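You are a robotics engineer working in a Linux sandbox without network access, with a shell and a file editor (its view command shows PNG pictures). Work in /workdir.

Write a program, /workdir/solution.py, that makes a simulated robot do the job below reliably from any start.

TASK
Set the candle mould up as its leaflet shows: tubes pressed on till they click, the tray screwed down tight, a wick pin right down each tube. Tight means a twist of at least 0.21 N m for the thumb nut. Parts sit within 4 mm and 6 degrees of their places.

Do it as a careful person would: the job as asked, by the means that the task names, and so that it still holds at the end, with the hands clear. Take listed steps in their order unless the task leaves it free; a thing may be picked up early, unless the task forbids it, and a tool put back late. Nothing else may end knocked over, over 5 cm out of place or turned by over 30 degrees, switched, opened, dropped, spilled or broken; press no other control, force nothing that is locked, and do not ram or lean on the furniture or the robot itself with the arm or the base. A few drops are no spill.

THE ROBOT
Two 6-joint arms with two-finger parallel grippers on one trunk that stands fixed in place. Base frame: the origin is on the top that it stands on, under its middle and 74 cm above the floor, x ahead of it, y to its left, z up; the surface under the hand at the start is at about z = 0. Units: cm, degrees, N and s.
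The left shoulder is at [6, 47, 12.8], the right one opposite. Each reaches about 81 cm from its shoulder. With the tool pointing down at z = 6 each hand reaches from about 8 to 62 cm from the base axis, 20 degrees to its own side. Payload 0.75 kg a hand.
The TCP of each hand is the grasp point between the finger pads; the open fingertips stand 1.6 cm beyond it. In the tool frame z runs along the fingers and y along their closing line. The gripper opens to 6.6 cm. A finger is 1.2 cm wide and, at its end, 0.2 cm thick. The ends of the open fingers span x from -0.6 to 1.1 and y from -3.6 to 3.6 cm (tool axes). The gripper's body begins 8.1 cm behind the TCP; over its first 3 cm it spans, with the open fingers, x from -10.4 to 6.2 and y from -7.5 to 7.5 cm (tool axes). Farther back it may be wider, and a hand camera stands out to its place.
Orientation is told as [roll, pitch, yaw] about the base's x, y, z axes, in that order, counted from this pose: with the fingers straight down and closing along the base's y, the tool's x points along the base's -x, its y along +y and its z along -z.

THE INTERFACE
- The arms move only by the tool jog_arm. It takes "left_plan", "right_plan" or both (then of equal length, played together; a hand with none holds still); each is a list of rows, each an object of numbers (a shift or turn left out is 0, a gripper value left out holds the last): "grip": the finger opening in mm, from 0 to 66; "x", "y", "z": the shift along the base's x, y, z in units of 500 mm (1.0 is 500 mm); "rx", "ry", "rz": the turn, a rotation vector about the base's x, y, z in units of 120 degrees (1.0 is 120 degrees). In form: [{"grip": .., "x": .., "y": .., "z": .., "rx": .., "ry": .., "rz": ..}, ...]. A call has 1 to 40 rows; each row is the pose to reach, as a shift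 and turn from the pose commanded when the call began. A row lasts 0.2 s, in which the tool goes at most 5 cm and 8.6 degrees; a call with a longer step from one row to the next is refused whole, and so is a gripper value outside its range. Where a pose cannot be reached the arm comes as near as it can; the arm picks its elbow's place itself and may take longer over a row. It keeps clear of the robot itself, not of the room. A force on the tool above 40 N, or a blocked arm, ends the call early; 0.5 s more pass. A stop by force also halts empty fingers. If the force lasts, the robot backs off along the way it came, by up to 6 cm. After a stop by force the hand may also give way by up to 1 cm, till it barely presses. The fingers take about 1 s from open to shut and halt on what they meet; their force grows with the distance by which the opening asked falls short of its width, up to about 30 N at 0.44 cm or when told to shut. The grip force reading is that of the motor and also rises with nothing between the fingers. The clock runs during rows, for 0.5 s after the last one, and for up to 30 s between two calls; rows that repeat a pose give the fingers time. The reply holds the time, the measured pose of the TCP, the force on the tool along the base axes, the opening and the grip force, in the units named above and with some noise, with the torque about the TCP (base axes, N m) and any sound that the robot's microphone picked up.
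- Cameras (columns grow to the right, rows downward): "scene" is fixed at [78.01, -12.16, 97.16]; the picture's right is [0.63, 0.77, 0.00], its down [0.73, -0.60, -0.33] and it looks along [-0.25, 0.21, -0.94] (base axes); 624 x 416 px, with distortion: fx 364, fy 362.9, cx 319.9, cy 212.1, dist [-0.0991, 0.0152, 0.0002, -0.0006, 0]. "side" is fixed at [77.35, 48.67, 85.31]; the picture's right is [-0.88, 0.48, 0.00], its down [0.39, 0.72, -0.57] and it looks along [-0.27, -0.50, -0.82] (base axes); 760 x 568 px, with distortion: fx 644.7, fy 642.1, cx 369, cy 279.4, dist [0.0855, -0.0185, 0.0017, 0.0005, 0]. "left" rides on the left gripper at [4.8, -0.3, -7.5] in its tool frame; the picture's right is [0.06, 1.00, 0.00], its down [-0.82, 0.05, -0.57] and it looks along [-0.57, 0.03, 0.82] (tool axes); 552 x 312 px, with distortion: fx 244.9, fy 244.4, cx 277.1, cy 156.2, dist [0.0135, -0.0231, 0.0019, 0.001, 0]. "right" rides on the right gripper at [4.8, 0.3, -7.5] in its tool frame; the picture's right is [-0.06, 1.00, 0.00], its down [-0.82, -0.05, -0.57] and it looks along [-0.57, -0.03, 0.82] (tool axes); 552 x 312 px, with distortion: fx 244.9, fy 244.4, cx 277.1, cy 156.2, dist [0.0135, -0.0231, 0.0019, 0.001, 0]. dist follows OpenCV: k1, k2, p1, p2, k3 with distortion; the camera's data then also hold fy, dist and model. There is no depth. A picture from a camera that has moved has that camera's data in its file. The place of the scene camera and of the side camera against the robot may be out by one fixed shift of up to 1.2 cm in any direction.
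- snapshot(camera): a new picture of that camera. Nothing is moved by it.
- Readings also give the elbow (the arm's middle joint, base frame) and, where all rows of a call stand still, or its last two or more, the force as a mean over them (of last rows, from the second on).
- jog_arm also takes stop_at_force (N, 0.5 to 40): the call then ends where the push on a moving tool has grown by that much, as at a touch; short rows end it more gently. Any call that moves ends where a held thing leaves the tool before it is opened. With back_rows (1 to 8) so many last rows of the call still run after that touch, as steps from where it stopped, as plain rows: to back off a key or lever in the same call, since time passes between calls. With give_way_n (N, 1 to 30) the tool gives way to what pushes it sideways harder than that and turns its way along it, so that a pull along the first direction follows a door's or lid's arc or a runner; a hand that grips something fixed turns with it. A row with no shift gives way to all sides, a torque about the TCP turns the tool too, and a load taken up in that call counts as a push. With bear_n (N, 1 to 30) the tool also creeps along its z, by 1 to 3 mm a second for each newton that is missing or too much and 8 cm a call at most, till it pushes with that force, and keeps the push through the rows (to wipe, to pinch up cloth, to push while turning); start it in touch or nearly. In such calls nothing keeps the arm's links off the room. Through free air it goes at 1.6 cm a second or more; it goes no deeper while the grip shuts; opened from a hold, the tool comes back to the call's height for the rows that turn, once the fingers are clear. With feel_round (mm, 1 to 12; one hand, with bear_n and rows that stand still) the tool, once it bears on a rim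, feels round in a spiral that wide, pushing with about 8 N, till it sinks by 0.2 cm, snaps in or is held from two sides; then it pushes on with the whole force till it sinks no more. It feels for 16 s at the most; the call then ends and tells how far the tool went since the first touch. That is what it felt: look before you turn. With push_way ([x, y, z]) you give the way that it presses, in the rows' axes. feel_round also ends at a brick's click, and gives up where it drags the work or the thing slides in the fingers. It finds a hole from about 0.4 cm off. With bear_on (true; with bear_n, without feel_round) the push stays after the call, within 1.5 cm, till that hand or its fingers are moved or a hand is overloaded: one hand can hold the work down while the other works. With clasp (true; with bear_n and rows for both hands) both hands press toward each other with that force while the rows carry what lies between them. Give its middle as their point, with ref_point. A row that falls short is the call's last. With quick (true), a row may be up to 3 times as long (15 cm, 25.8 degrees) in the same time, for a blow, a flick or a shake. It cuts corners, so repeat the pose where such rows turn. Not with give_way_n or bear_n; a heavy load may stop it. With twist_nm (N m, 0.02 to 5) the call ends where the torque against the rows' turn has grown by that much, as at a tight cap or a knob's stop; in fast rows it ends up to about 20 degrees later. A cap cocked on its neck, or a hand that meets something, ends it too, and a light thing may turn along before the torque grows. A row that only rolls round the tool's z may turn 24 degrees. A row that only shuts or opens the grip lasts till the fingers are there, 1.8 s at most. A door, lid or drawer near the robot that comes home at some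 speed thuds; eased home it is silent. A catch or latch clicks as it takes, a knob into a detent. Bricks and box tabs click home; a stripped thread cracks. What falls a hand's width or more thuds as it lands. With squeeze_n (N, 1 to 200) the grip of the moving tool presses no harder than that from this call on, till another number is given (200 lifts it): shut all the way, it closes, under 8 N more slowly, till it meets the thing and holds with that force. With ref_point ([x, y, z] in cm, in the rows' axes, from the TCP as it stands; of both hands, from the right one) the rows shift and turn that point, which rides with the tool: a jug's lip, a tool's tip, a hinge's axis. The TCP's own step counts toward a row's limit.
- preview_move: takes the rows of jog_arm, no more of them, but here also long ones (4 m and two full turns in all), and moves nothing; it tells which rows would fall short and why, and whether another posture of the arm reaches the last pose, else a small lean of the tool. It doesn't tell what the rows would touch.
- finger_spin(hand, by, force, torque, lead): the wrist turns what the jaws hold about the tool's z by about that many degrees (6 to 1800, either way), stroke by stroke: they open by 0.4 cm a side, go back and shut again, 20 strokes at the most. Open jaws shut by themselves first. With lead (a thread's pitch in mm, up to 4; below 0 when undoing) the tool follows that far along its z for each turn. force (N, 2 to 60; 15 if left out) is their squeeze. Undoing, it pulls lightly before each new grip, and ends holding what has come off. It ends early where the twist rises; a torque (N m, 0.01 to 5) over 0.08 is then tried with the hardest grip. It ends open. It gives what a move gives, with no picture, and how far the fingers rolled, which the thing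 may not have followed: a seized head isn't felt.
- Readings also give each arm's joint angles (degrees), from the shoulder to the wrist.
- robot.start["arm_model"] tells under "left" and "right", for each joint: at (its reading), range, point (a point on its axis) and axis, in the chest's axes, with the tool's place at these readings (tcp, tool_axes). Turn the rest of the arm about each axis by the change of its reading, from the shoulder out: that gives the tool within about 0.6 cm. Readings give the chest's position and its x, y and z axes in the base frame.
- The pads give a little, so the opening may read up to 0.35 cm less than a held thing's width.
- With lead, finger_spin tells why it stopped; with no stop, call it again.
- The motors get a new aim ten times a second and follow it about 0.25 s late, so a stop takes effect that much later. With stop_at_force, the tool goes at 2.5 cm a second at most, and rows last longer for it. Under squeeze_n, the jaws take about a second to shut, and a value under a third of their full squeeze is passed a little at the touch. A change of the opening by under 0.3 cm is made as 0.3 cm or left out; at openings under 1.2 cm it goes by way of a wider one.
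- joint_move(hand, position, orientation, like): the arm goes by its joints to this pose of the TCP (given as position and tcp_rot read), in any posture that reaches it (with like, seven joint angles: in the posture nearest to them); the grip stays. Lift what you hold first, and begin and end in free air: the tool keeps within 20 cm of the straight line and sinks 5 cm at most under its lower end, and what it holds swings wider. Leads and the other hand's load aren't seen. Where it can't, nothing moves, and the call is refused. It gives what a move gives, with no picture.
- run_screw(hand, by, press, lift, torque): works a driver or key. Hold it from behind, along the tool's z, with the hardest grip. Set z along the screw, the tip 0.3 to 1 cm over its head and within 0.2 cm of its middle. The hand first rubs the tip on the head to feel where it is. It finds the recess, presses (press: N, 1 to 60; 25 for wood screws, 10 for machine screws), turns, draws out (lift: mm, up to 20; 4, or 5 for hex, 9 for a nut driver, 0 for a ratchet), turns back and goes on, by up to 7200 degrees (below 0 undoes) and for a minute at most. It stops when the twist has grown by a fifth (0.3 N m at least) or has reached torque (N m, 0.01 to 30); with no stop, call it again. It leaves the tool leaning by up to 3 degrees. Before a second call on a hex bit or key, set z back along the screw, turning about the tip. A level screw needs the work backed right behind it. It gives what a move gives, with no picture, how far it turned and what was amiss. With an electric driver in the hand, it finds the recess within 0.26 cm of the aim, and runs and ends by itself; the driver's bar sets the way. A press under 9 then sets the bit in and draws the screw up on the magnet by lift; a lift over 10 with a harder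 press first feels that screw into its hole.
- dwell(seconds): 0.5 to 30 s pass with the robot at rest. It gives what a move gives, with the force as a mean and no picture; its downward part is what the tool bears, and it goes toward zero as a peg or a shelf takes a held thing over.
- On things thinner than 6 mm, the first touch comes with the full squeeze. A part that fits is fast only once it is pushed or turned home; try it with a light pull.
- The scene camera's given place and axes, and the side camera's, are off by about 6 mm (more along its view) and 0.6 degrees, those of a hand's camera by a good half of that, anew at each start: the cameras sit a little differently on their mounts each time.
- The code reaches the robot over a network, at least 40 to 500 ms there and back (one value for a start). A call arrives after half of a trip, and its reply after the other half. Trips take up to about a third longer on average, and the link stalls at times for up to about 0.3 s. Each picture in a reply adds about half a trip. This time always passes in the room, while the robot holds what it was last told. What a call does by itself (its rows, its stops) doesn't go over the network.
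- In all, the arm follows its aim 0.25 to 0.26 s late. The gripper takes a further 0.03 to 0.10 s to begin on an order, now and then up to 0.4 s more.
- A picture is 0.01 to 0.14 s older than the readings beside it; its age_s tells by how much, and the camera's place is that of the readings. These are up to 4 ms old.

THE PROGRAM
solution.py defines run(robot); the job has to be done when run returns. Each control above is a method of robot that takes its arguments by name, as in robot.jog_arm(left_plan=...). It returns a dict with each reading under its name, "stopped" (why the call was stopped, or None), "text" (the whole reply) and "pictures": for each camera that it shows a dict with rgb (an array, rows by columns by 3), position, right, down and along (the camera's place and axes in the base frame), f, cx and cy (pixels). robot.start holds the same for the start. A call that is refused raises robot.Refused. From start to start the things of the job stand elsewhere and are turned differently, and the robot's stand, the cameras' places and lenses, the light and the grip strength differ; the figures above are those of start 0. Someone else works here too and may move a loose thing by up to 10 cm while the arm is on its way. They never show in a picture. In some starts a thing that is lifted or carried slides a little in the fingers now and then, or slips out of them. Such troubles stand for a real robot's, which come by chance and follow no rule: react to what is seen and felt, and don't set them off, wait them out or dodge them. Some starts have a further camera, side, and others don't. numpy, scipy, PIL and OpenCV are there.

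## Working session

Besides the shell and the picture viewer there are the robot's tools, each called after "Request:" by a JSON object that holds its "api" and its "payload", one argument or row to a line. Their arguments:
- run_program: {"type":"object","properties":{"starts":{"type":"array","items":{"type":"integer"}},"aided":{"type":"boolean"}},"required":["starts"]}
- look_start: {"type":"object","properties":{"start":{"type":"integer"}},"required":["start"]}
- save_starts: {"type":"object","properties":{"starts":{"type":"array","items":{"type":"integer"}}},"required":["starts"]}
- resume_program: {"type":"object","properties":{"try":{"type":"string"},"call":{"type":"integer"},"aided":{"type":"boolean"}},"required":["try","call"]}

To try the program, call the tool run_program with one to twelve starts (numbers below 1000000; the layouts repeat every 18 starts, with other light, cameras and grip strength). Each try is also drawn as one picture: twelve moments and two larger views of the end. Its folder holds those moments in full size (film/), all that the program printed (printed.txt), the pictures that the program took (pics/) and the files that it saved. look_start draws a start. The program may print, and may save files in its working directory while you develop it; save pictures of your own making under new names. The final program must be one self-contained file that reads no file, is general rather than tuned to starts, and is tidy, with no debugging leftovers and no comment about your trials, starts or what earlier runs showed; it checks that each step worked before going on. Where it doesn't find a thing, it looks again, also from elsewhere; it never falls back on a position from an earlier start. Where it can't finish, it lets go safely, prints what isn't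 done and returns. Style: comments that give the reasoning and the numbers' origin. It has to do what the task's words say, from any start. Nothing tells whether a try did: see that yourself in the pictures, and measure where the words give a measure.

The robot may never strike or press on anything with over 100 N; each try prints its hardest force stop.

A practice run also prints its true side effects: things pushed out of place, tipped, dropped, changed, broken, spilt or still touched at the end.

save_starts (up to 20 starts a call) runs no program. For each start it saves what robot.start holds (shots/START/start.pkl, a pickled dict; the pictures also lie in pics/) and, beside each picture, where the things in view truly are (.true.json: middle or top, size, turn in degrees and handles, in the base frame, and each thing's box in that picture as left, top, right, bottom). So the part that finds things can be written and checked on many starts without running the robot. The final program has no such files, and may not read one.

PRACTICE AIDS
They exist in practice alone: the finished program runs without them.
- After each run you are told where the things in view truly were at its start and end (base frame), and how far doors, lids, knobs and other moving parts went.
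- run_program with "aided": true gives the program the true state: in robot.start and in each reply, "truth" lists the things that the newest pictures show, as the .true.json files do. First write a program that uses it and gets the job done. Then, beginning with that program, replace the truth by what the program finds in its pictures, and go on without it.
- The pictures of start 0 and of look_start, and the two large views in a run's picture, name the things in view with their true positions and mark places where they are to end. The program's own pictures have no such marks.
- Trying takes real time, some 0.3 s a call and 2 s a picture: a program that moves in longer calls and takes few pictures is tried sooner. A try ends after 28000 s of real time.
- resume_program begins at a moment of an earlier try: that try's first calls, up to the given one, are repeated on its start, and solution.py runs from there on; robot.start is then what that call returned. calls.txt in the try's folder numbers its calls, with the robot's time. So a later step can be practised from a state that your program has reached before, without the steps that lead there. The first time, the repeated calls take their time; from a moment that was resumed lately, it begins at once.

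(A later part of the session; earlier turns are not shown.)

```bash
cd /workdir; cat dev/g.sh; for s in 44 46 41; do echo == $s; grep -n 'PRINT\|EXC\|STEP' runs/040_start$s/notes.txt | cut -c1-110; done
```

```text
#!/bin/bash
# g.sh run from to [pattern]
awk -v a=${2:-0} -v b=${3:-99999} '$1>=a && $1<=b' /workdir/runs/$1/notes.txt | egrep "${4:-STEP|EXC|choose|heard|REL|PRINT|SITS|stopped|line_up|TIPS|LOAD|TRUTH|F twist|F nut|reach|find|inspect}" | sed 's/\[slim,stout,slim,stout,slim,stout\]//; s/\[@[^>]*\]\] ->/->/; s/  */ /g' | cut -c1-${W:-150}
== 44
2:   0 STEP the parts aren't found
25:  28 STEP not all tubes are on
93:  84 STEP not all tubes are on
153: 133 STEP not all tubes are on
207: 173 STEP not all tubes are on
254: 205 PRINT Trouble: the tube can't be put in place as it is held
268: 212 STEP not all tubes are on
404: 318 PRINT Trouble: the tube doesn't go into its place
418: 328 STEP not all tubes are on
472: 371 STEP the tray isn't on
498: 400 PRINT Trouble: the right arm was stopped on its way
504: 400 PRINT Trouble: the tray can't be put in place as it is held
507: 400 PRINT Trouble: the tray can't be put in place as it is held
515: 408 STEP the tray isn't on
532: 422 PRINT Trouble: the fingers closed to 0.8 cm on the tray
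541: 424 STEP the tray isn't on
558: 437 PRINT Trouble: the fingers closed to 0.8 cm on the tray
567: 439 STEP the tray isn't on
662: 531 STEP not both nuts are on
789: 663 STEP a nut isn't tight
906: 846 STEP not both nuts are on
946: 884 PRINT Trouble: the nut slipped out of the fingers
955: 886 STEP not both nuts are on
1075:1001 STEP a nut isn't tight
1188:1183 STEP not all wick pins are in
1243:1228 STEP not all wick pins are in
1318:1296 STEP not all wick pins are in
1386:1363 STEP not all wick pins are in
1459:1436 PRINT LEFT [] time 3077 real 4017
== 46
2:   0 STEP the parts aren't found
25:  26 STEP not all tubes are on
89:  79 STEP not all tubes are on
143: 120 STEP not all tubes are on
203: 167 STEP not all tubes are on
272: 221 STEP the tray isn't on
358: 309 STEP not both nuts are on
452: 399 STEP a nut isn't tight
537: 588 STEP not both nuts are on
605: 642 PRINT Trouble: the nut can't be put in place as it is held
609: 642 PRINT Trouble: the nut can't be put in place as it is held
612: 642 PRINT Trouble: the nut can't be put in place as it is held
621: 647 STEP not both nuts are on
874: 904 PRINT Trouble: something holds the nut back
878: 905 PRINT Trouble: the nut can't be put in place as it is held
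881: 905 PRINT Trouble: the nut can't be put in place as it is held
890: 911 STEP not both nuts are on
963: 975 STEP a nut isn't tight
1048:1175 STEP not all wick pins are in
1167:1283 STEP not all wick pins are in
1231:1338 STEP not all wick pins are in
1298:1396 STEP not all wick pins are in
1424:1515 PRINT LEFT [] time 2877 real 4006
== 41
2:   0 STEP the parts aren't found
25:  27 STEP not all tubes are on
79:  72 STEP a tube hasn't clicked
99:  93 STEP not all tubes are on
156: 138 STEP not all tubes are on
175: 152 PRINT Trouble: the tube slipped out of the fingers
184: 154 STEP not all tubes are on
240: 196 STEP not all tubes are on
304: 246 STEP the tray isn't on
404: 358 STEP not both nuts are on
451: 394 STEP a nut isn't tight
536: 577 STEP not both nuts are on
549: 587 PRINT Trouble: the nut has moved
558: 589 STEP not both nuts are on
615: 641 PRINT Trouble: the fingers closed to 3.5 cm on the nut
624: 643 STEP not both nuts are on
707: 708 STEP a nut isn't tight
824: 898 STEP not all wick pins are in
927:1004 STEP not all wick pins are in
989:1057 STEP not all wick pins are in
1066:1124 STEP not all wick pins are in
1144:1197 PRINT LEFT [] time 2172 real 3072
```

```bash
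cd /workdir; cat src/c_vision.py
```

```text
# ---------------------------------------------------------------------------------------------
# What is known, and how well. The arms, the cameras and the things form a tree of frames, and
# one Kalman filter holds the doubt about all of them. So a picture of a known thing corrects
# the arm that took it, and the place of a held part against its seat is known far better than
# either of them is in the base frame.
# ---------------------------------------------------------------------------------------------
def doubt(shift, angle):
    """Six standard deviations from cm and degrees, each one number or three."""
    return np.r_[np.broadcast_to(shift, 3), np.broadcast_to(angle, 3) * DEG]


class Belief:
    def __init__(self):
        self.cov, self.members = np.zeros((0, 0)), []

    def enrol(self, member, doubts):
        self.members.append(member)
        self.cov = block_diag(self.cov, np.diag(np.square(doubts)))
        return slice(len(self.cov) - len(doubts), len(self.cov))

    def correct(self, delta):
        for member in self.members:
            member.correct(delta[member.span])

    def learn(self, rows, miss, doubts):
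        """Take in a measurement: these rows times the unknowns should change by `miss`."""
        reach = self.cov @ rows.T
        gain = reach @ np.linalg.inv(rows @ reach + np.diag(np.square(doubts)))
        self.correct(gain @ miss)
        self.cov = self.cov - gain @ reach.T

    def save(self):
        return self.cov.copy(), [member.state for member in self.members]

    def restore(self, saved):
        self.cov = saved[0].copy()
        for member, state in zip(self.members, saved[1]):
            member.state = state


class Frame:
    """A pose that rides with its parent; `state` is the pose in the parent's frame."""

    def __init__(self, belief, state, doubts, parent=None):
        self.belief, self.state, self.parent = belief, state, parent
        self.span = belief.enrol(self, doubts)

    @property
    def pose(self):
        return self.parent.pose @ self.state if self.parent else self.state

    @property
    def place(self):
        return self.pose[:3, 3]

    def correct(self, delta):
        self.state = self.state @ nudge(delta)

    def since(self, state):
        """The correction that leads from an earlier state to the present one."""
        by = inverse(state) @ self.state
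        return np.r_[by[:3, 3], turn_vector(by[:3, :3])]

    def jacobian(self):
        """The shift and turn about the origin for a unit of each of the filter's unknowns."""
        j = self.parent.jacobian() if self.parent else np.zeros((6, len(self.belief.cov)))
        j[:, self.span] += twists(self.pose)
        return j

    def shifts(self, at, against=None):
        """The same for a point that rides with this frame, as seen from another frame."""
        return twists(pose(place=-at))[:3] @ (self.jacobian() - (against.jacobian() if against else 0))

    def loosen(self, doubts, axes=np.eye(3), pivot=None):
        """Add doubt, given along these axes and about this point, since the frame may have moved."""
        spread = twists(inverse(self.pose) @ pose(axes, self.place if pivot is None else pivot)) * doubts
        self.belief.cov[self.span, self.span] += spread @ spread.T

    def relabel(self, by):
        """Swap its axes for others, in which it looks the same."""
        cov, change = self.belief.cov, twists(inverse(by))
        cov[self.span] = change @ cov[self.span]
        cov[:, self.span] = cov[:, self.span] @ change.T
        self.state = self.state @ by

    def put(self, m, doubts, parent=None, axes=np.eye(3)):
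        """Start afresh from this pose in the base frame."""
        self.parent, self.state = parent, inverse(parent.pose) @ m if parent else m
        self.belief.cov[self.span, :] = self.belief.cov[:, self.span] = 0
        self.loosen(doubts, axes)


class Thing(Frame):
    def __init__(self, belief, name, shape, kind=None):
        super().__init__(belief, np.eye(4), np.zeros(6))
        self.name, self.shape, self.kind, self.found = name, shape, kind, False
        self.middle, self.radius = shape.bounds()

    def put(self, m, doubts, parent=None, axes=np.eye(3)):
        super().put(m, doubts, parent, axes)
        self.found = True

    def loosen(self, doubts, axes=np.eye(3), pivot=None):
        super().loosen(doubts, axes, pivot)
        if self.name in ("tube", "nut", "pin"):  # no picture tells a round thing's spin, so it is left alone
            self.belief.cov[self.span.stop - 1, :] = self.belief.cov[:, self.span.stop - 1] = 0

    def lose(self):
        """It keeps its last place, as a hint where to look."""
        self.put(self.pose, np.zeros(6))
        self.found = False


# ---------------------------------------------------------------------------------------------
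# Pictures, and the fitting of shapes' edges to them.
# ---------------------------------------------------------------------------------------------
def given_pose(picture):
    """A camera's pose as its picture tells it: x is the picture's right, y its down."""
    axes = np.transpose([picture["right"], picture["down"], picture["along"]])
    return pose(Rotation.from_matrix(axes).as_matrix(), picture["position"])


# Colours as log(red/green), log(blue/green) and log(green), each less that of the table's wood in
# the same picture, which takes out the light and the cast. They run from shade to glare.
PAINTS = {
    "wood": [(0.0, 0.0, -0.4), (0.0, 0.01, 0.1)],
    "slate": [(-0.3, 0.39, -0.8), (-0.3, 0.42, -0.3)],
    "green": [(-0.35, 0.2, -0.85), (-0.37, 0.25, -0.4)],
    "paper": [(-0.16, 0.28, -0.3), (-0.17, 0.32, 0.25)],
    "steel": [(-0.06, 0.12, -0.7), (-0.13, 0.23, -0.3), (-0.19, 0.33, 0.15), (-0.25, 0.42, 0.5)],
    "copper": [(0.36, -0.22, -0.9), (0.29, -0.14, -0.3), (0.22, -0.12, 0.05), (0.06, 0.0, 0.25)],
    "brass": [(0.13, -0.48, -0.9), (0.06, -0.32, -0.2), (-0.04, -0.24, 0.2), (-0.2, -0.05, 0.42)],
    "black": [(-0.16, 0.3, -1.9), (-0.16, 0.3, -0.85)]}


class View:
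    WAYS = 8  # edge directions that are told apart

    def __init__(self, picture, camera):
        self.camera, self.pose, self.rgb = camera, camera.pose, np.asarray(picture["rgb"])
        self.smooth = cv2.GaussianBlur(self.rgb.astype(np.float32), (0, 0), 0.7)
        self.size = np.array(self.rgb.shape[1::-1])
        self.focal = np.array([picture["f"], picture.get("fy", picture["f"])], float)
        self.centre = np.array([picture["cx"], picture["cy"]], float)
        self.lens = np.array(picture.get("dist", np.zeros(5)), float)
        self.covered = np.zeros(self.rgb.shape[:2], np.uint8)  # by the camera's own fingers
        self.blind, self.explained = self.covered.copy(), self.covered.copy()
        self.hiders, self.balls = [], np.zeros((0, 4))  # things as they stood; the arms
        self._gaps, self._nearness, self._paints = {}, {}, {}

    @property
    def eye(self):
        return self.pose[:3, 3]

    def project(self, points):
        """Pixels of points in the base frame; far outside the picture, the lens model is cut off."""
        c = (np.asarray(points, float) - self.eye) @ self.pose[:3, :3]
        x, y = np.moveaxis((c[..., :2] / c[..., 2:].clip(0.01)).clip(-1.5, 1.5), -1, 0)
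        k1, k2, p1, p2, k3 = self.lens
        r = x * x + y * y
        bend = 1 + r.clip(0, 2) * (k1 + r.clip(0, 2) * (k2 + r.clip(0, 2) * k3))
        return self.centre + self.focal * np.stack(
            [x * bend + 2 * p1 * x * y + p2 * (r + 2 * x * x),
             y * bend + 2 * p2 * x * y + p1 * (r + 2 * y * y)], -1)

    def shows(self, points, but=None, hiders=True):
        """Which points are in the picture and not behind a finger, an arm or a thing."""
        uv = self.project(points)
        ok = ((uv > 4) & (uv < self.size - 5)).all(1) & ((points - self.eye) @ self.pose[:3, 2] > 2)
        ok[ok] = self.covered[uv[ok, 1].astype(int), uv[ok, 0].astype(int)] == 0
        if len(self.balls) and ok.any():
            rays, out = points[ok] - self.eye, self.balls[:, :3] - self.eye
            far = np.linalg.norm(rays, axis=1, keepdims=True)
            along = rays / far @ out.T
            inside = self.balls[:, 3] ** 2 - (out * out).sum(1) + along ** 2
            ok[ok] = ~((inside > 0) & (along > 0) & (along - np.sqrt(inside.clip(0)) < far)).any(1)
        for thing, back in self.hiders if hiders else ():
            if thing is not but and ok.any():
                ok[ok] = ~thing.shape.hides(apply(back, points[ok]), apply(back, self.eye), 0.03)
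        return ok

    def way(self, normals):
        angle = np.arctan2(normals[..., 1], normals[..., 0])
        return np.round(angle * self.WAYS / math.pi).astype(int) % self.WAYS

    def likeness(self, paint):
        """For each pixel, how like that paint it is: 1 on its line of colours."""
        if None not in self._paints:
            log = np.log(self.smooth + 8)
            colours = np.dstack([log[..., 0] - log[..., 1], log[..., 2] - log[..., 1], log[..., 1]])
            some = colours[::4, ::4].reshape(-1, 3)
            usual = (0.27, -0.5, 5.1)  # bare wood under middling light
            wood = some[(np.abs(some - usual) < (0.16, 0.17, 0.5)).all(1)]
            self._paints[None] = (colours - np.float32(np.median(wood, 0) if len(wood) > 200 else usual))
        if paint not in self._paints:
            scale, best = np.float32((0.06, 0.07, 0.18)), np.inf
            line = np.float32(PAINTS[paint]) / scale
            for a, b in zip(line, line[1:]):
                off = self._paints[None] / scale - a
                off -= (off @ (b - a) / ((b - a) @ (b - a))).clip(0, 1)[..., None] * (b - a)
                best = np.minimum(best, np.einsum("ijk,ijk->ij", off, off))
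            self._paints[paint] = np.exp(-best / 2)
        return self._paints[paint]

    def painted(self, paint, uv):
        """The odds, 0 to 1, that these pixels have that paint and not that of what lies under."""
        if (paint,) not in self._paints:
            odds = self.likeness(paint) / (0.03 + sum(map(self.likeness, {paint, "wood", "slate"})))
            odds[[0, -1]] = odds[:, [0, -1]] = 0
            self._paints[paint,] = odds
        u, v = np.moveaxis((uv + 0.5).astype(np.int32).clip(0, self.size - 1), -1, 0)
        return self._paints[paint,][v, u] * (self.blind[v, u] == 0)

    def relief(self, paint):
        """The picture in which edges are sought, as logarithms, so that shade doesn't weaken
        them. Steel has bright streaks that mimic an outline, so there hue counts far more."""
        shiny = paint == "steel"
        if shiny not in self._paints:
            log = np.log(self.smooth + 25)
            grey = log.mean(2, keepdims=True)
            self._paints[shiny] = 0.25 * grey + 2.5 * (log - grey) if shiny else log
        return self._paints[shiny]

    def gaps(self, paint):
        """For each edge direction, the distance from each pixel to an edge that runs so."""
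        shiny = paint == "steel"
        if shiny not in self._gaps:
            dx, dy = (cv2.Sobel(self.relief(paint), cv2.CV_32F, *d, scale=1 / 8) for d in ((1, 0), (0, 1)))
            xx, yy, xy = (dx * dx).sum(2), (dy * dy).sum(2), (dx * dy).sum(2)
            angle = np.arctan2(2 * xy, xx - yy) / 2
            strength = 1000 * np.sqrt(np.hypot(xx - yy, 2 * xy))  # per mille a pixel
            grain = float(np.clip(2.2 * np.median(strength), 20, 40))
            strength *= 1 - 0.7 * cv2.erode((2 * self.likeness("wood")).clip(0, 1), np.ones((5, 5)))
            edges = cv2.Canny((strength * np.cos(angle)).astype(np.int16),
                              (strength * np.sin(angle)).astype(np.int16),
                              grain, 2 * grain, L2gradient=True) > 0
            edges &= self.explained == 0
            gaps, half = [], self.WAYS / 2
            for k in range(self.WAYS):
                off = np.abs((angle * self.WAYS / math.pi - k + half) % self.WAYS - half)
                gaps.append(cv2.distanceTransform((~(edges & (off < 0.9))).astype(np.uint8), cv2.DIST_L2, 3))
            self._gaps[shiny] = np.minimum(gaps, 50)
        return self._gaps[shiny]

    def leftovers(self):
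        """This view without the arms, and without the edges of things that are already found."""
        rest = copy.copy(self)
        rest.blind, rest.explained, rest._gaps, rest._nearness = self.covered.copy(), 0 * self.covered, {}, {}
        depths = (self.balls[:, :3] - self.eye) @ self.pose[:3, 2]
        for uv, ball, depth in zip(self.project(self.balls[:, :3]), self.balls, depths):
            if depth > 5:
                cv2.circle(rest.blind, uv.astype(int).tolist(), int(self.focal[0] * ball[3] / depth), 1, -1)
        for thing, _ in self.hiders:
            trace = Trace(self, thing)
            half = trace.normals[:, ::-1] * (1, -1) * trace.lengths[:, None] / 2
            strokes = np.round(np.stack([trace.uv - half, trace.uv + half], 1)).astype(np.int32)
            cv2.polylines(rest.explained, list(strokes), False, 1, 2)
            if thing.name == "leaflet":  # it shows pictures of the very parts
                sheet = apply(thing.pose, grid(*np.linspace(*thing.shape.boxes[0], 16).T))
                sheet = sheet[(sheet - self.eye) @ self.pose[:3, 2] > 1]
                if len(sheet):
                    cv2.fillPoly(rest.blind, [cv2.convexHull(self.project(sheet).astype(np.int32))], 1)
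        rest.explained |= rest.blind
        return rest

    def nearness(self, paint, blur, ways, uv):
        """About 1 on an edge of that direction and 0 on average, so clutter doesn't attract."""
        key = paint == "steel", blur
        if key not in self._nearness:
            near = np.exp(-0.5 * (self.gaps(paint) / blur) ** 2)
            wide = (int(6 * blur) + 9,) * 2
            near = np.array([n - 0.7 * cv2.blur(n, wide) for n in near])
            near[:, [0, -1]] = near[:, :, [0, -1]] = 0  # for what lies outside the picture
            self._nearness[key] = near.ravel()
        u = (uv[..., 0] + 0.5).astype(np.int32).clip(0, self.size[0] - 1)
        v = (uv[..., 1] + 0.5).astype(np.int32).clip(0, self.size[1] - 1)
        return self._nearness[key][(ways * self.size[1] + v) * self.size[0] + u]

    def crossings(self, paint, uv, normals):
        """Offsets and contrasts of the four clearest edges within 5 pixels along each normal.
        These are taken from the plain picture, as logarithms would draw them to the dark side."""
        steps = np.arange(-6, 6.1, 0.5)
        profile = 0
        for aside in (-1, 0, 1):
            at = (uv + aside * normals[:, ::-1] * (1, -1))[:, None] + steps[:, None] * normals[:, None]
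            profile = profile + cv2.remap(self.smooth, at.astype(np.float32), None, cv2.INTER_CUBIC,
                                          borderMode=cv2.BORDER_REPLICATE) / 3
        light = cv2.blur(profile, (9, 1))[:, 1:-1].clip(0) + 25
        change = profile[:, 2:] - profile[:, :-2]
        if paint == "steel":
            change = 2 * change - 1.4 * light * (change / light).mean(2, keepdims=True)
        slope, light = np.linalg.norm(change, axis=2), light.mean(2)[:, 1:-1]
        a, b, c = slope[:, :-2], slope[:, 1:-1], slope[:, 2:]
        peak = (b > a) & (b >= c)
        offsets = steps[2:-2] + peak * 0.25 * (a - c) / (a - 2 * b + c).clip(None, -1e-6)
        contrast = peak * b / light
        best = np.argsort(-contrast, 1)[:, :4]
        return np.take_along_axis(offsets, best, 1), np.take_along_axis(contrast, best, 1)


class Trace:
    """The edges of a thing that a view should show, and how they move with the thing."""

    def __init__(self, view, thing, anywhere=None):
        m = thing.pose if anywhere is None else anywhere
        eye = apply(inverse(m), view.eye)
        points, steps = thing.shape.edges(eye)
        ok = ~thing.shape.hides(points, eye, -0.02)
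        if anywhere is None:
            ok[ok] = view.shows(apply(m, points[ok]), but=thing)
        self.points = apply(m, points[ok])
        self.uv = view.project(self.points)
        along = 20 * (view.project(apply(m, points[ok] + steps[ok] / 20)) - self.uv)
        self.lengths = np.linalg.norm(along, axis=1).clip(1e-6)
        self.normals = along[:, ::-1] * (1, -1) / self.lengths[:, None]
        self.weights = np.minimum(self.lengths / 3, 1)  # points under 3 pixels apart tell the same
        self.thing, self.view, self.weight, self.pose = thing, view, self.weights.sum(), m

    def spots(self):
        """Points on the thing that should have its colour, and points round it that shouldn't."""
        shape, back = self.thing.shape, inverse(self.pose)
        eye = apply(back, self.view.eye)
        points, steps = (p[::len(self.points) // 40 + 1] for p in shape.edges(eye))
        aside = np.cross(steps, points - eye)
        off = 0.2 + 1.5 * norm(eye) / self.view.focal[0]  # beyond the blur of the outline
        aside *= off / np.linalg.norm(aside, axis=1, keepdims=True).clip(1e-9)
        halo = np.vstack([points + aside, points - aside])
        halo = halo[~shape.hides(2 * halo - eye, eye, off / 2)]
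        return apply(self.pose, shape.spots[~shape.hides(shape.spots, eye, -0.05)]), apply(self.pose, halo)

    def colour(self):
        """How well the thing's colour fills its outline and ends there, 0 to 1."""
        inside, outside = (self.view.painted(self.thing.shape.paint, self.view.project(
            spots[self.view.shows(spots, but=self.thing)])) for spots in self.spots())
        return max(0.0, (inside.sum() + 0.3) / (len(inside) + 1) - outside.sum() / (len(outside) + 1))

    def motion(self):
        """N x 2 x 6: pixels for a shift and turn about the origin."""
        by_shift = np.stack([(self.view.project(self.points + e) - self.uv) * 100
                             for e in np.eye(3) / 100], -1)
        return np.concatenate([by_shift, np.cross(self.points[:, None], by_shift)], -1)

    def support(self):
        """The share of the edges that the picture has within a pixel; chance gives about 0.15."""
        if self.weight < 3:
            return 0.0
        at = self.view.way(self.normals), *np.round(self.uv.T[::-1]).astype(int)
        there = self.view.gaps(self.thing.shape.paint)[at]
        return float(self.weights @ (there < 1.2) / self.weight)


def gather(view, things):
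    view.pose = view.camera.pose
    view.hiders = [(thing, inverse(thing.pose)) for thing, _ in view.hiders]
    traces = [t for t in (Trace(view, thing) for thing in things) if t.weight >= 6]
    camera = view.camera.jacobian()
    return traces, np.vstack([t.thing.jacobian() - camera for t in traces] or [camera[:0]])


def search(belief, view, things, within):
    """Draw guesses from the doubt and anneal them onto the edges, so that the fit that follows
    starts within a pixel or two. Tells by how many pixels the edges were moved."""
    traces, jacobian = gather(view, things)
    if not traces:
        return 0.0
    values, vectors = np.linalg.eigh(jacobian @ belief.cov @ jacobian.T)
    values = values.clip(1e-12)
    root = vectors * np.sqrt(values)
    moves = np.concatenate([t.motion() @ root[6 * k:6 * k + 6] for k, t in enumerate(traces)])
    uv, normals, weights = (np.concatenate([getattr(t, name) for t in traces])
                            for name in ("uv", "normals", "weights"))
    total, thin = weights.sum(), slice(None, None, len(uv) // 300 + 1)
    moves, uv, normals, weights = moves[thin], uv[thin], normals[thin], weights[thin] / weights[thin].sum()
    across = np.einsum("ni,nik->nk", normals * np.sqrt(weights)[:, None], moves)
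    _, pixels, modes = np.linalg.svd(across, full_matrices=False)
    pixels, modes = pixels[pixels > 0.3][:8], modes[pixels > 0.3][:8]
    if not len(pixels) or pixels[0] < 0.8:
        return 0.0
    most = within * view.focal[0] / norm(traces[0].points.mean(0) - view.eye)
    pixels, modes = np.minimum(pixels, most), modes * np.minimum(1, most / pixels)[:, None]
    moves = (moves @ modes.T).reshape(-1, len(modes)).T.astype(np.float32)
    ways, gain = view.way(normals), min(60.0, 0.7 * total)
    random = np.random.default_rng(len(uv))
    guesses = random.standard_normal((1600 if pixels[0] > 3 else 400, len(modes))) * 1.3
    guesses[0] = 0
    for blur in [b for b in (5, 2.5, 2.5) if b < pixels[0]] + [1.2, 1.2]:
        at = uv.astype(np.float32) + (guesses.astype(np.float32) @ moves).reshape(len(guesses), -1, 2)
        score = gain * view.nearness(traces[0].thing.shape.paint, blur, ways, at) @ weights - (guesses ** 2).sum(1) / 2
        best = guesses[np.argsort(-score)[:25]]
        scatter = random.standard_normal((500, len(modes))) * np.minimum(0.5, 0.5 * blur / pixels)
        guesses = np.vstack([best, np.tile(best, (20, 1)) + scatter])
    belief.correct(belief.cov @ jacobian.T @ (vectors / np.sqrt(values)) @ modes.T @ best[0])
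    return norm(best[0] * pixels)


def refine(belief, view, things, before):
    """One step of the iterated filter from `before`, the state that the doubt is about. Each
    edge point picks among the picture's edges by contrast and nearness, ever more strictly."""
    traces, jacobian = gather(view, things)
    if not traces:
        return belief.cov
    so_far = np.zeros(len(belief.cov))
    for member, state in zip(belief.members, before):
        so_far[member.span] = member.since(state)
    rows = [np.einsum("ni,nik->nk", t.normals, t.motion()) for t in traces]
    found = [view.crossings(t.thing.shape.paint, t.uv, t.normals) for t in traces]
    reach = belief.cov @ jacobian.T
    spread, now = jacobian @ reach, jacobian @ so_far
    # A shape's sizes and the edges' own bias make all points of a thing err together.
    common = block_diag(*[(lambda s: s @ s.T)(twists(pose(place=t.points.mean(0))) * doubt(
        0.008 + 0.0005 * norm(t.points.mean(0) - view.eye), 0.06)) for t in traces])
    step = np.zeros(len(jacobian))
    for strict in (2.0, 1.5, 1.2, 1.0, 0.8, 0.8):
        blocks, pulls = [], []
        for k, (trace, row, (offsets, contrast)) in enumerate(zip(traces, rows, found)):
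            miss = offsets - (row @ step[6 * k:6 * k + 6])[:, None]
            liking = contrast.clip(0, 0.2) * np.exp(-0.5 * (miss / strict) ** 2)
            pick = np.arange(len(miss)), liking.argmax(1)
            weight = (trace.weights * liking[pick] ** 2 / (liking[pick] + 0.04) / (liking.sum(1) + 1e-9)
                      / (1 + (miss[pick] / strict) ** 2) / 0.6 ** 2)
            blocks.append(row.T @ (row * weight[:, None]))
            pulls.append(row.T @ (weight * offsets[pick]))
        information = block_diag(*blocks)
        damping = np.linalg.inv(np.eye(len(step)) + information @ (spread + common))
        pull = damping @ (np.concatenate(pulls) + information @ now)
        step = (spread + common) @ pull - now
    belief.correct(reach @ pull - so_far)
    cov = belief.cov - reach @ damping @ information @ reach.T
    return (cov + cov.T) / 2


def fit(belief, view, things, least=0.3, within=4.0):
    """Correct the belief by these things' edges. Tells each thing's support, None for one that
    is out of sight. A thing with less than `least` isn't where it was thought to be, and
    is left out. It is looked for about `within` cm at most."""
    before, verdict = belief.save(), dict.fromkeys(things)
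    while things:
        if search(belief, view, things, within) > 12:  # so far, the edges' motion isn't linear
            search(belief, view, things, within)
        refine(belief, view, things, before[1])
        cov = refine(belief, view, things, before[1])
        seen = {t.thing: t.support() for t in gather(view, things)[0]}
        verdict.update(seen)
        if seen and min(seen.values()) >= least:
            belief.cov = cov
            break
        belief.restore(before)
        things = [thing for thing in seen if thing is not min(seen, key=seen.get)]
    gather(view, [])
    return verdict
```

```bash
cd /workdir; W=190 dev/g.sh 040_start44 1363 1436 .
```

```text
1363 look left foot 0.96 tray 0.81 tubeB 0.95 pinB 0.98 pin 0.81
1363 REL pin [ 0.02 -0.05 -0.14] tilt [-0.12 -0.04]
1363 SITS True
1363 CHECKPOINT c1363 time 2951 real 3873
1363 STEP not all wick pins are in
1363 > hunt [pin,pin,pin,pin] [61. 28. -0.] 
1364 look scene foot 0.76 tray 0.78 tubeB 0.90 pinB 0.85
1365 look side foot 0.77 tray 0.89 tubeB 0.94 pinB 0.95
1367 travel left [ 23.7 25.3 55.9 -14.8 66.9 -157.7] -> None (2.8s)
1368 look left foot 0.94 pinB 0.94
1368 find [] [43. 79. 10. 46.] -> [] [] (0.1s)
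1368 choose [pin,pin,pin,pin] -> Plan(4.7 left pin take 0.1 [55.33 26.59 12.3 ]/40 give 4.1 [54.21 8.98 13.23]/40) goal @[ 7.9 0. -9.4] (0.1s)
1368 > take Plan(4.7 left pin take 0.1 [55.33 26.59 12.3 ]/40 give 4.1 [54.21 8.98 13.23]/40) goal @[ 7.9 0. -9.4]
1370 travel left [ 34.1 7.9 98.8 -34.2 45.3 -123.2] -> None (3.0s)
1371 look left foot 0.97 tray 1.00 pinB 0.94
1371 inspect left pin -> pin (0.8s)
1373 look left foot 0.92 tray 1.00 pinB 0.99 pin 0.86
1373 settle left [52.97 26.55 14.97]/40 0.30 -> 0.12 (0.0s)
1375 settle left [54.7 26.68 12.9 ]/40 0.15 -> 0.09 (1.2s)
1377 settle left [55.21 26.71 12.29]/40 0.15 -> 0.12 (1.3s)
1378 grip left 0 -> open 1.15 6.60 (1.5s)
1380 look left pinB 0.99 pin 0.83
1380 LOAD pin slid 1 moved [-0.06 -0.02 0.02] [-0.45 0.4 -0.38] open 1.15 t 2982
1380 > bring left [54.6 8.2 1.84]/179
1384 travel left [ 33.4 28.5 56. 18.1 59.5 149.5] -> None (15.9s)
1384 > watch left .. [[54.01 8.95 13.34]/40,[51.62 12.77 18.7 ]/40] left
1386 travel right [36.6 33.9 59.5 43.2 48.7 84.6] -> None (4.4s)
1387 look right foot 0.94 tray 0.82 pinB 0.91
1388 look right foot 0.99 tray 0.85 pinB 0.93 pin 0.64
1389 look left tray 0.86 pin 0.74
1389 LOAD pin slid 1 moved [-0.08 0.01 0.14] [-0.05 0.19 -0.05] open 1.15 t 3001
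1390 settle left [54.05 8.88 23.4 ]/40 0.07 [54.6 8.1 11.7] [1,1,0.30,1.50,1.50,0.10] -> 0.24 (0.0s)
1396 settle left [54.05 8.88 23.4 ]/40 0.05 [54.6 8.1 11.7] [1,1,0.30,1.50,1.50,0.10] -> 0.03 (8.3s)
1397 look right foot 0.96 tray 0.85 pinB 0.92 pin 0.70
1398 look left tray 0.76 pin 0.71
1398 LOAD pin slid 0.1 moved [ 0.12 -0.02 -0.2 ] [-0.13 0.38 -0.11] open 1.15 t 3015
1398 settle left [54.06 8.83 23.17]/39 0.07 [54.7 8.1 11.7] [1,1,0.30,1.50,1.50,0.10] -> 0.11 (0.0s)
1403 settle left [54.06 8.83 23.17]/39 0.05 [54.7 8.1 11.7] [1,1,0.30,1.50,1.50,0.10] -> 0.06 (8.5s)
1404 look right foot 0.94 tray 0.83 pinB 0.92 pin 0.66
1405 look left tray 0.78 pin 0.70
1405 LOAD pin slid 0.1 moved [ 0.01 -0. -0.02] [-0.05 -0.07 -0.04] open 1.15 t 3025
1405 settle left [54.1 8.83 23.15]/40 0.07 [54.7 8.1 11.7] [1,1,0.30,1.50,1.50,0.10] -> 0.07 (0.0s)
1405 line_up left [right,left] @[ 7.9 0. -9.4] 9.90 -> 0.04 (24.1s)
1405 TIPS [ 0.03 -0.13 9.96] tilt [-0.23 0.78]
1405 > watch left .. [[54.01 8.95 13.34]/40,[51.62 12.77 18.7 ]/40] right
1407 travel right [36.4 33.8 59.6 43.3 48.8 84.4] -> None (3.4s)
1408 look right foot 0.98 tray 0.85 pinB 0.90
1409 look right foot 0.98 tray 0.82 pinB 0.89 pin 0.75
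1410 look left tray 0.75 pin 0.66
1410 LOAD pin slid 0.1 moved [ 0.02 0. -0.02] [-0.05 -0.1 -0.04] open 1.15 t 3030
1411 settle left [54.11 8.83 23.12]/40 0.07 [54.7 8.1 11.7] [1,1,0.30,1.50,1.50,0.10] -> 0.08 (0.0s)
1414 settle left [54.11 8.83 23.12]/40 0.05 [54.7 8.1 11.7] [1,1,0.30,1.50,1.50,0.10] -> 0.06 (5.0s)
1415 look right foot 0.94 tray 0.80 pinB 0.87 pin 0.76
1416 look left tray 0.80 pin 0.79
1416 LOAD pin slid 0.1 moved [ 0.01 0. -0.01] [0.01 0.09 0.01] open 1.15 t 3038
1416 settle left [54.11 8.82 23.11]/40 0.07 [54.7 8.1 11.7] [1,1,0.30,1.50,1.50,0.10] -> 0.06 (0.0s)
1416 line_up left [right,left] @[ 7.9 0. -9.4] 9.90 -> 0.04 (8.5s)
1416 TIPS [-0.05 -0.16 10.07] tilt [-0.03 0.72]
1418 look right foot 0.97 tray 0.84 pinB 0.89 pin 0.74
1419 look left tray 0.82 pin 0.75
1419 LOAD pin slid 0.4 moved [ 0.03 -0. -0.05] [-0.02 -0.11 -0.01] open 1.15 t 3042
1419 TIPS [-0.08 -0.1 8.91] tilt [-0.61 -0.29]
1419 height pin @[ 7.9 0. -9.4] -> 8.91 (0.0s)
1421 look right foot 0.98 tray 0.83 pinB 0.84 pin 0.63
1422 look left tray 0.81 pin 0.70
1422 LOAD pin slid 0.4 moved [-0.03 -0. 0.06] [ 0.14 -1.48 0.14] open 1.15 t 3047
1424 look right foot 0.96 tray 0.81 pinB 0.91 pin 0.70
1425 look left tray 0.88 pin 0.57
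1425 LOAD pin slid 0.4 moved [ 0.04 -0. -0.02] [-0.11 -1.22 -0.08] open 1.15 t 3052
1426 > let_go left tray
1427 grip left 2.28 -> open 2.23 6.60 (7.6s)
1429 look right foot 0.93 tray 0.82 pinB 0.90 pin 0.61
1430 look left foot 0.94 tray 0.93 pin 0.74
1430 REL pin [-0.04 -0.1 -0.06] tilt [0. 0.04]
1430 SITS True
1433 travel left [-10. -25. 90. 0. 80. 0.] -> None (5.4s)
1436 travel right [-10. -25. 90. 0. 80. 0.] -> None (5.2s)
1436 PRINT LEFT [] time 3077 real 4017
```

```bash
cd /workdir; W=170 dev/g.sh 040_start44 1183 1363 'STEP|choose|REL|SITS|TIPS|LOAD|height|line_up'
```

```text
1183 STEP not all wick pins are in
1188 choose [pin,pin,pin,pin] [@[-7.9 0. -9.4],@[-2.8 0. -9.4],@[ 2.8 0. -9.4],@[ 7.9 0. -9.4]] True -> Plan(5.6 left pin take 0.1 [57.69 36.7 12.77]/60 give 4.5 [53.98 -
1188 choose [pin,pin,pin,pin] -> Plan(5.6 left pin take 0.1 [57.69 36.7 12.77]/60 give 4.5 [53.98 -6.27 13.81]/60) goal @[-7.9 0. -9.4] (8.4s)
1198 LOAD pin slid 1 moved [ 0.01 0.04 -0.03] [-0.06 -1.09 -0.1 ] open 1.15 t 2678
1207 LOAD pin slid 1 moved [ 0.14 -0.01 -0.29] [0.16 1.75 0.28] open 1.17 t 2698
1214 LOAD pin slid 0.1 moved [ 0.01 -0. -0.04] [-0.01 0.03 -0.01] open 1.17 t 2709
1214 line_up left [right,left] @[-7.9 0. -9.4] 9.90 -> 0.03 (10.8s)
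1214 TIPS [-0.03 -0.01 10.08] tilt [ 0.39 -0.14]
1217 LOAD pin slid 0.4 moved [ 0.07 -0. -0.09] [ 0.02 -0.26 0.03] open 1.17 t 2713
1217 TIPS [ 0.01 -0.03 8.54] tilt [-0.63 -0.99]
1217 height pin @[-7.9 0. -9.4] -> 8.54 (0.0s)
1220 LOAD pin slid 0.4 moved [-0.02 -0. 0.05] [-0.08 -0.94 -0.14] open 1.17 t 2717
1223 LOAD pin slid 0.4 moved [-0.05 0.01 0.12] [-0.08 -2.07 -0.15] open 1.15 t 2722
1228 REL pin [ 0.03 0.06 -0.1 ] tilt [-0.48 0.33]
1228 SITS True
1228 STEP not all wick pins are in
1233 choose [pin,pin,pin,pin] [@[-2.8 0. -9.4],@[ 2.8 0. -9.4],@[ 7.9 0. -9.4]] True -> Plan(3.0 left pin take 0.1 [56.54 32.21 13.01]/50 give 2.2 [53.79 -1.26 14.02]/50)
1233 choose [pin,pin,pin,pin] -> Plan(3.0 left pin take 0.1 [56.54 32.21 13.01]/50 give 2.2 [53.79 -1.26 14.02]/50) goal @[-2.8 0. -9.4] (4.1s)
1243 LOAD pin slid 1 moved [-0.01 0.01 -0.07] [-0.03 0.25 -0.03] open 1.17 t 2761
1250 LOAD pin slid 1 moved [-0.07 0. 0.19] [-0.04 0.02 -0.05] open 1.17 t 2773
1256 LOAD pin slid 0.1 moved [-0.02 0. 0.01] [0.02 0.22 0.02] open 1.17 t 2782
1263 LOAD pin slid 0.1 moved [ 0.01 -0. -0.01] [-0.03 -0.15 -0.03] open 1.17 t 2792
1270 LOAD pin slid 0.1 moved [ 0. 0. -0.01] [0.02 0.18 0.02] open 1.17 t 2803
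1273 LOAD pin slid 0.1 moved [-0.01 0. 0.02] [-0.01 0.21 -0.01] open 1.17 t 2806
1280 LOAD pin slid 0.1 moved [ 0.01 -0. -0.02] [-0.02 -0.29 -0.02] open 1.17 t 2816
1280 line_up left [right,left] @[-2.8 0. -9.4] 9.90 -> 0.03 (49.6s)
1280 TIPS [ 0.04 -0.03 9.86] tilt [ 0.24 -0.71]
1283 LOAD pin slid 0.4 moved [ 0.22 -0. -0.17] [0.01 0.34 0.01] open 1.17 t 2820
1283 TIPS [-0.07 -0.04 8.74] tilt [-0.09 -1.39]
1283 height pin @[-2.8 0. -9.4] -> 8.74 (0.0s)
1286 LOAD pin slid 0.4 moved [-0.11 0. -0.14] [-0.04 1.52 -0.05] open 1.17 t 2825
1291 LOAD pin slid 0.4 moved [-0.3 0.07 1.13] [ 0.29 -9.76 0.39] open 1.17 t 2829
1296 REL pin [0.17 0.1 0.03] tilt [2.19 0.28]
1296 SITS True
1296 STEP not all wick pins are in
1301 choose [pin,pin,pin,pin] -> Plan(4.3 left pin take 0.1 [54.66 21.87 12.3 ]/40 give 3.7 [53.72 3.64 13.25]/41) goal @[ 2.8 0. -9.4] (0.3s)
1313 LOAD pin slid 1 moved [-0.05 0.02 0.01] [0.2 0.03 0.17] open 1.17 t 2873
1320 LOAD pin slid 1 moved [-0.02 0. 0.03] [0.04 0.33 0.03] open 1.17 t 2886
1329 LOAD pin slid 0.1 moved [0. 0. 0.02] [-0.02 0.1 -0.02] open 1.17 t 2900
1336 LOAD pin slid 0.1 moved [-0.01 -0. 0. ] [-0.02 -0.13 -0.01] open 1.17 t 2911
1343 LOAD pin slid 0.1 moved [ 0.01 0. -0.02] [0.01 0.06 0.01] open 1.17 t 2921
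1349 LOAD pin slid 0.1 moved [ 0. 0. -0.] [ 0. -0.01 0. ] open 1.17 t 2929
1349 line_up left [right,left] @[ 2.8 0. -9.4] 9.90 -> 0.03 (46.0s)
1349 TIPS [ 0.02 -0.1 9.87] tilt [0.61 0.11]
1352 LOAD pin slid 0.4 moved [0. 0. 0.01] [-0.15 -0.09 -0.12] open 1.17 t 2933
1352 TIPS [ 0.06 -0.06 8.65] tilt [-0.12 -0.72]
1352 height pin @[ 2.8 0. -9.4] -> 8.65 (0.0s)
1355 LOAD pin slid 0.4 moved [ 0.05 -0. -0.11] [0.11 0.18 0.09] open 1.17 t 2938
1358 LOAD pin slid 0.4 moved [-0. -0. 0.03] [ 0.11 -0.63 0.09] open 1.17 t 2942
1363 REL pin [ 0.02 -0.05 -0.14] tilt [-0.12 -0.04]
1363 SITS True
1363 STEP not all wick pins are in
```

```bash
cd /workdir; W=200 dev/g.sh 040_start44 1280 1296 .; ls runs/040_start44/o | awk -F_ '$1>=1280 && $1<=1296' | tr '\n' ' '; ls runs/040_start44 | grep -v '\.ck\|\.pk$'; cat dev/show.py; cat dev/crop.py
```

```text
1280 look left foot 0.60 tray 0.87 tubeB 0.97 pin 0.83
1280 LOAD pin slid 0.1 moved [ 0.01 -0. -0.02] [-0.02 -0.29 -0.02] open 1.17 t 2816
1280 line_up left [right,left] @[-2.8 0. -9.4] 9.90 -> 0.03 (49.6s)
1280 TIPS [ 0.04 -0.03 9.86] tilt [ 0.24 -0.71]
1282 look right foot 0.78 tray 0.85 pinB 0.70 pin 0.69
1283 look left foot 0.89 tray 0.85 tubeB 0.95 pin 0.45
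1283 LOAD pin slid 0.4 moved [ 0.22 -0. -0.17] [0.01 0.34 0.01] open 1.17 t 2820
1283 TIPS [-0.07 -0.04 8.74] tilt [-0.09 -1.39]
1283 height pin @[-2.8 0. -9.4] -> 8.74 (0.0s)
1285 look right foot 0.80 tray 0.81 pinB 0.70 pin 0.51
1286 look left foot 0.80 tray 0.73 tubeB 0.90 pin 0.67
1286 LOAD pin slid 0.4 moved [-0.11 0. -0.14] [-0.04 1.52 -0.05] open 1.17 t 2825
1288 look right foot 0.83 tray 0.78 pinB 0.69 pin 0.59
1289 look left tray 0.73 tubeB 0.91 pin 0.23
1290 look left tray 0.73 tubeB 0.91 pin 0.79
1291 look right foot 0.83 tray 0.79 pinB 0.68 pin 0.16
1291 LOAD pin slid 0.4 moved [-0.3 0.07 1.13] [ 0.29 -9.76 0.39] open 1.17 t 2829
1292 > let_go left tray
1293 grip left 2.28 -> open 2.28 6.60 (2.0s)
1295 look right foot 0.77 tray 0.83 pinB 0.68 pin 0.49
1296 look left foot 0.92 tray 0.77 tubeB 0.91 pin 0.45
1296 REL pin [0.17 0.1 0.03] tilt [2.19 0.28]
1296 SITS True
1296 CHECKPOINT c1296 time 2839 real 3745
1296 STEP not all wick pins are in
1296 > hunt [pin,pin,pin,pin] [61. 28. 0.] 
1280_left.jpg 1282_right.jpg 1283_left.jpg 1285_right.jpg 1286_left.jpg 1288_right.jpg 1289_left.jpg 1290_left.jpg 1291_right.jpg 1295_right.jpg 1296_left.jpg calls.txt
film
film.png
log.pkl
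notes.txt
o
pics
printed.txt
solution.py
import cv2,numpy as np,sys,glob
def sheet(ims,cols,out,scale=1,labels=None):
    ims=[cv2.resize(i,None,fx=scale,fy=scale,interpolation=cv2.INTER_CUBIC if scale>=1 else cv2.INTER_AREA) for i in ims]
    h=max(i.shape[0] for i in ims);w=max(i.shape[1] for i in ims)
    rows=(len(ims)+cols-1)//cols
    S=np.zeros((rows*h,cols*w,3),np.uint8)
    for k,i in enumerate(ims):
        y,x=k//cols*h,k%cols*w
        S[y:y+i.shape[0],x:x+i.shape[1]]=i
        if labels: cv2.putText(S,str(labels[k]),(x+4,y+16),0,0.5,(0,255,0),1)
    cv2.imwrite(out,S)
if __name__=='__main__':
    cols=int(sys.argv[1]);scale=float(sys.argv[2]);fs=sys.argv[3:]
    sheet([cv2.imread(f) for f in fs],cols,'/workdir/view/a.png',scale,[f.split('/')[-1][:-4] for f in fs])
import cv2,sys
sys.path.insert(0,'/workdir/dev')
from show import sheet
# usage: cols scale file:x,y,w,h ...
cols=int(sys.argv[1]);sc=float(sys.argv[2]);ims=[];lab=[]
for a in sys.argv[3:]:
    f,b=a.split(':');x,y,w,h=map(int,b.split(','))
    ims.append(cv2.imread(f)[y:y+h,x:x+w]);lab.append(f.split('/')[-1][:-4]+' '+b)
sheet(ims,cols,'/workdir/view/a.png',sc,lab)
```

```bash
cd /workdir/runs/040_start44/o; python3 /workdir/dev/show.py 2 0.7 1285_right.jpg 1286_left.jpg 1288_right.jpg 1290_left.jpg 1295_right.jpg 1296_left.jpg
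```

```text
(no output)
```

View /workdir/view/a.png

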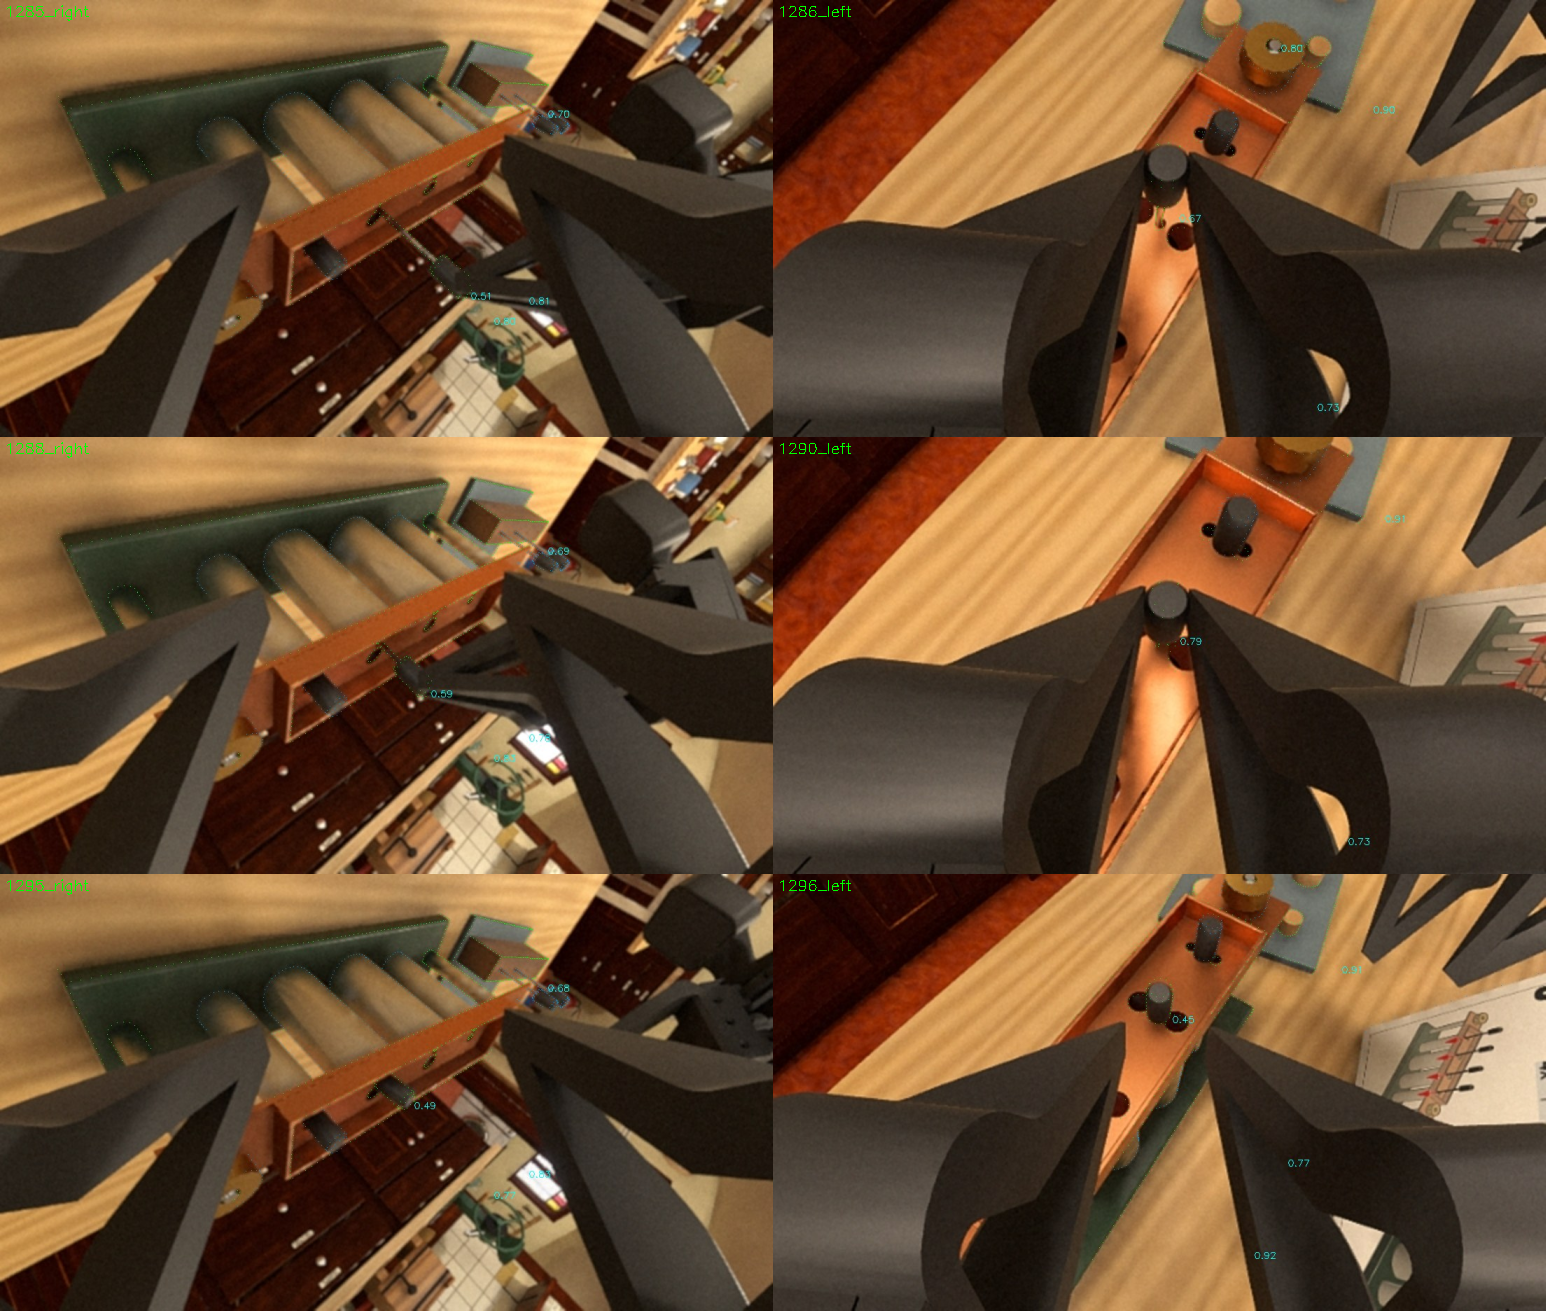

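```bash
cd /workdir/runs/040_start44/o; python3 /workdir/dev/crop.py 4 1.6 1282_right.jpg:480,260,240,220 1285_right.jpg:480,260,240,220 1288_right.jpg:480,260,240,220 1291_right.jpg:480,260,240,220 1283_left.jpg:440,170,240,220 1286_left.jpg:440,170,240,220 1289_left.jpg:440,170,240,220 1290_left.jpg:440,170,240,220
```

```text
(no output)
```

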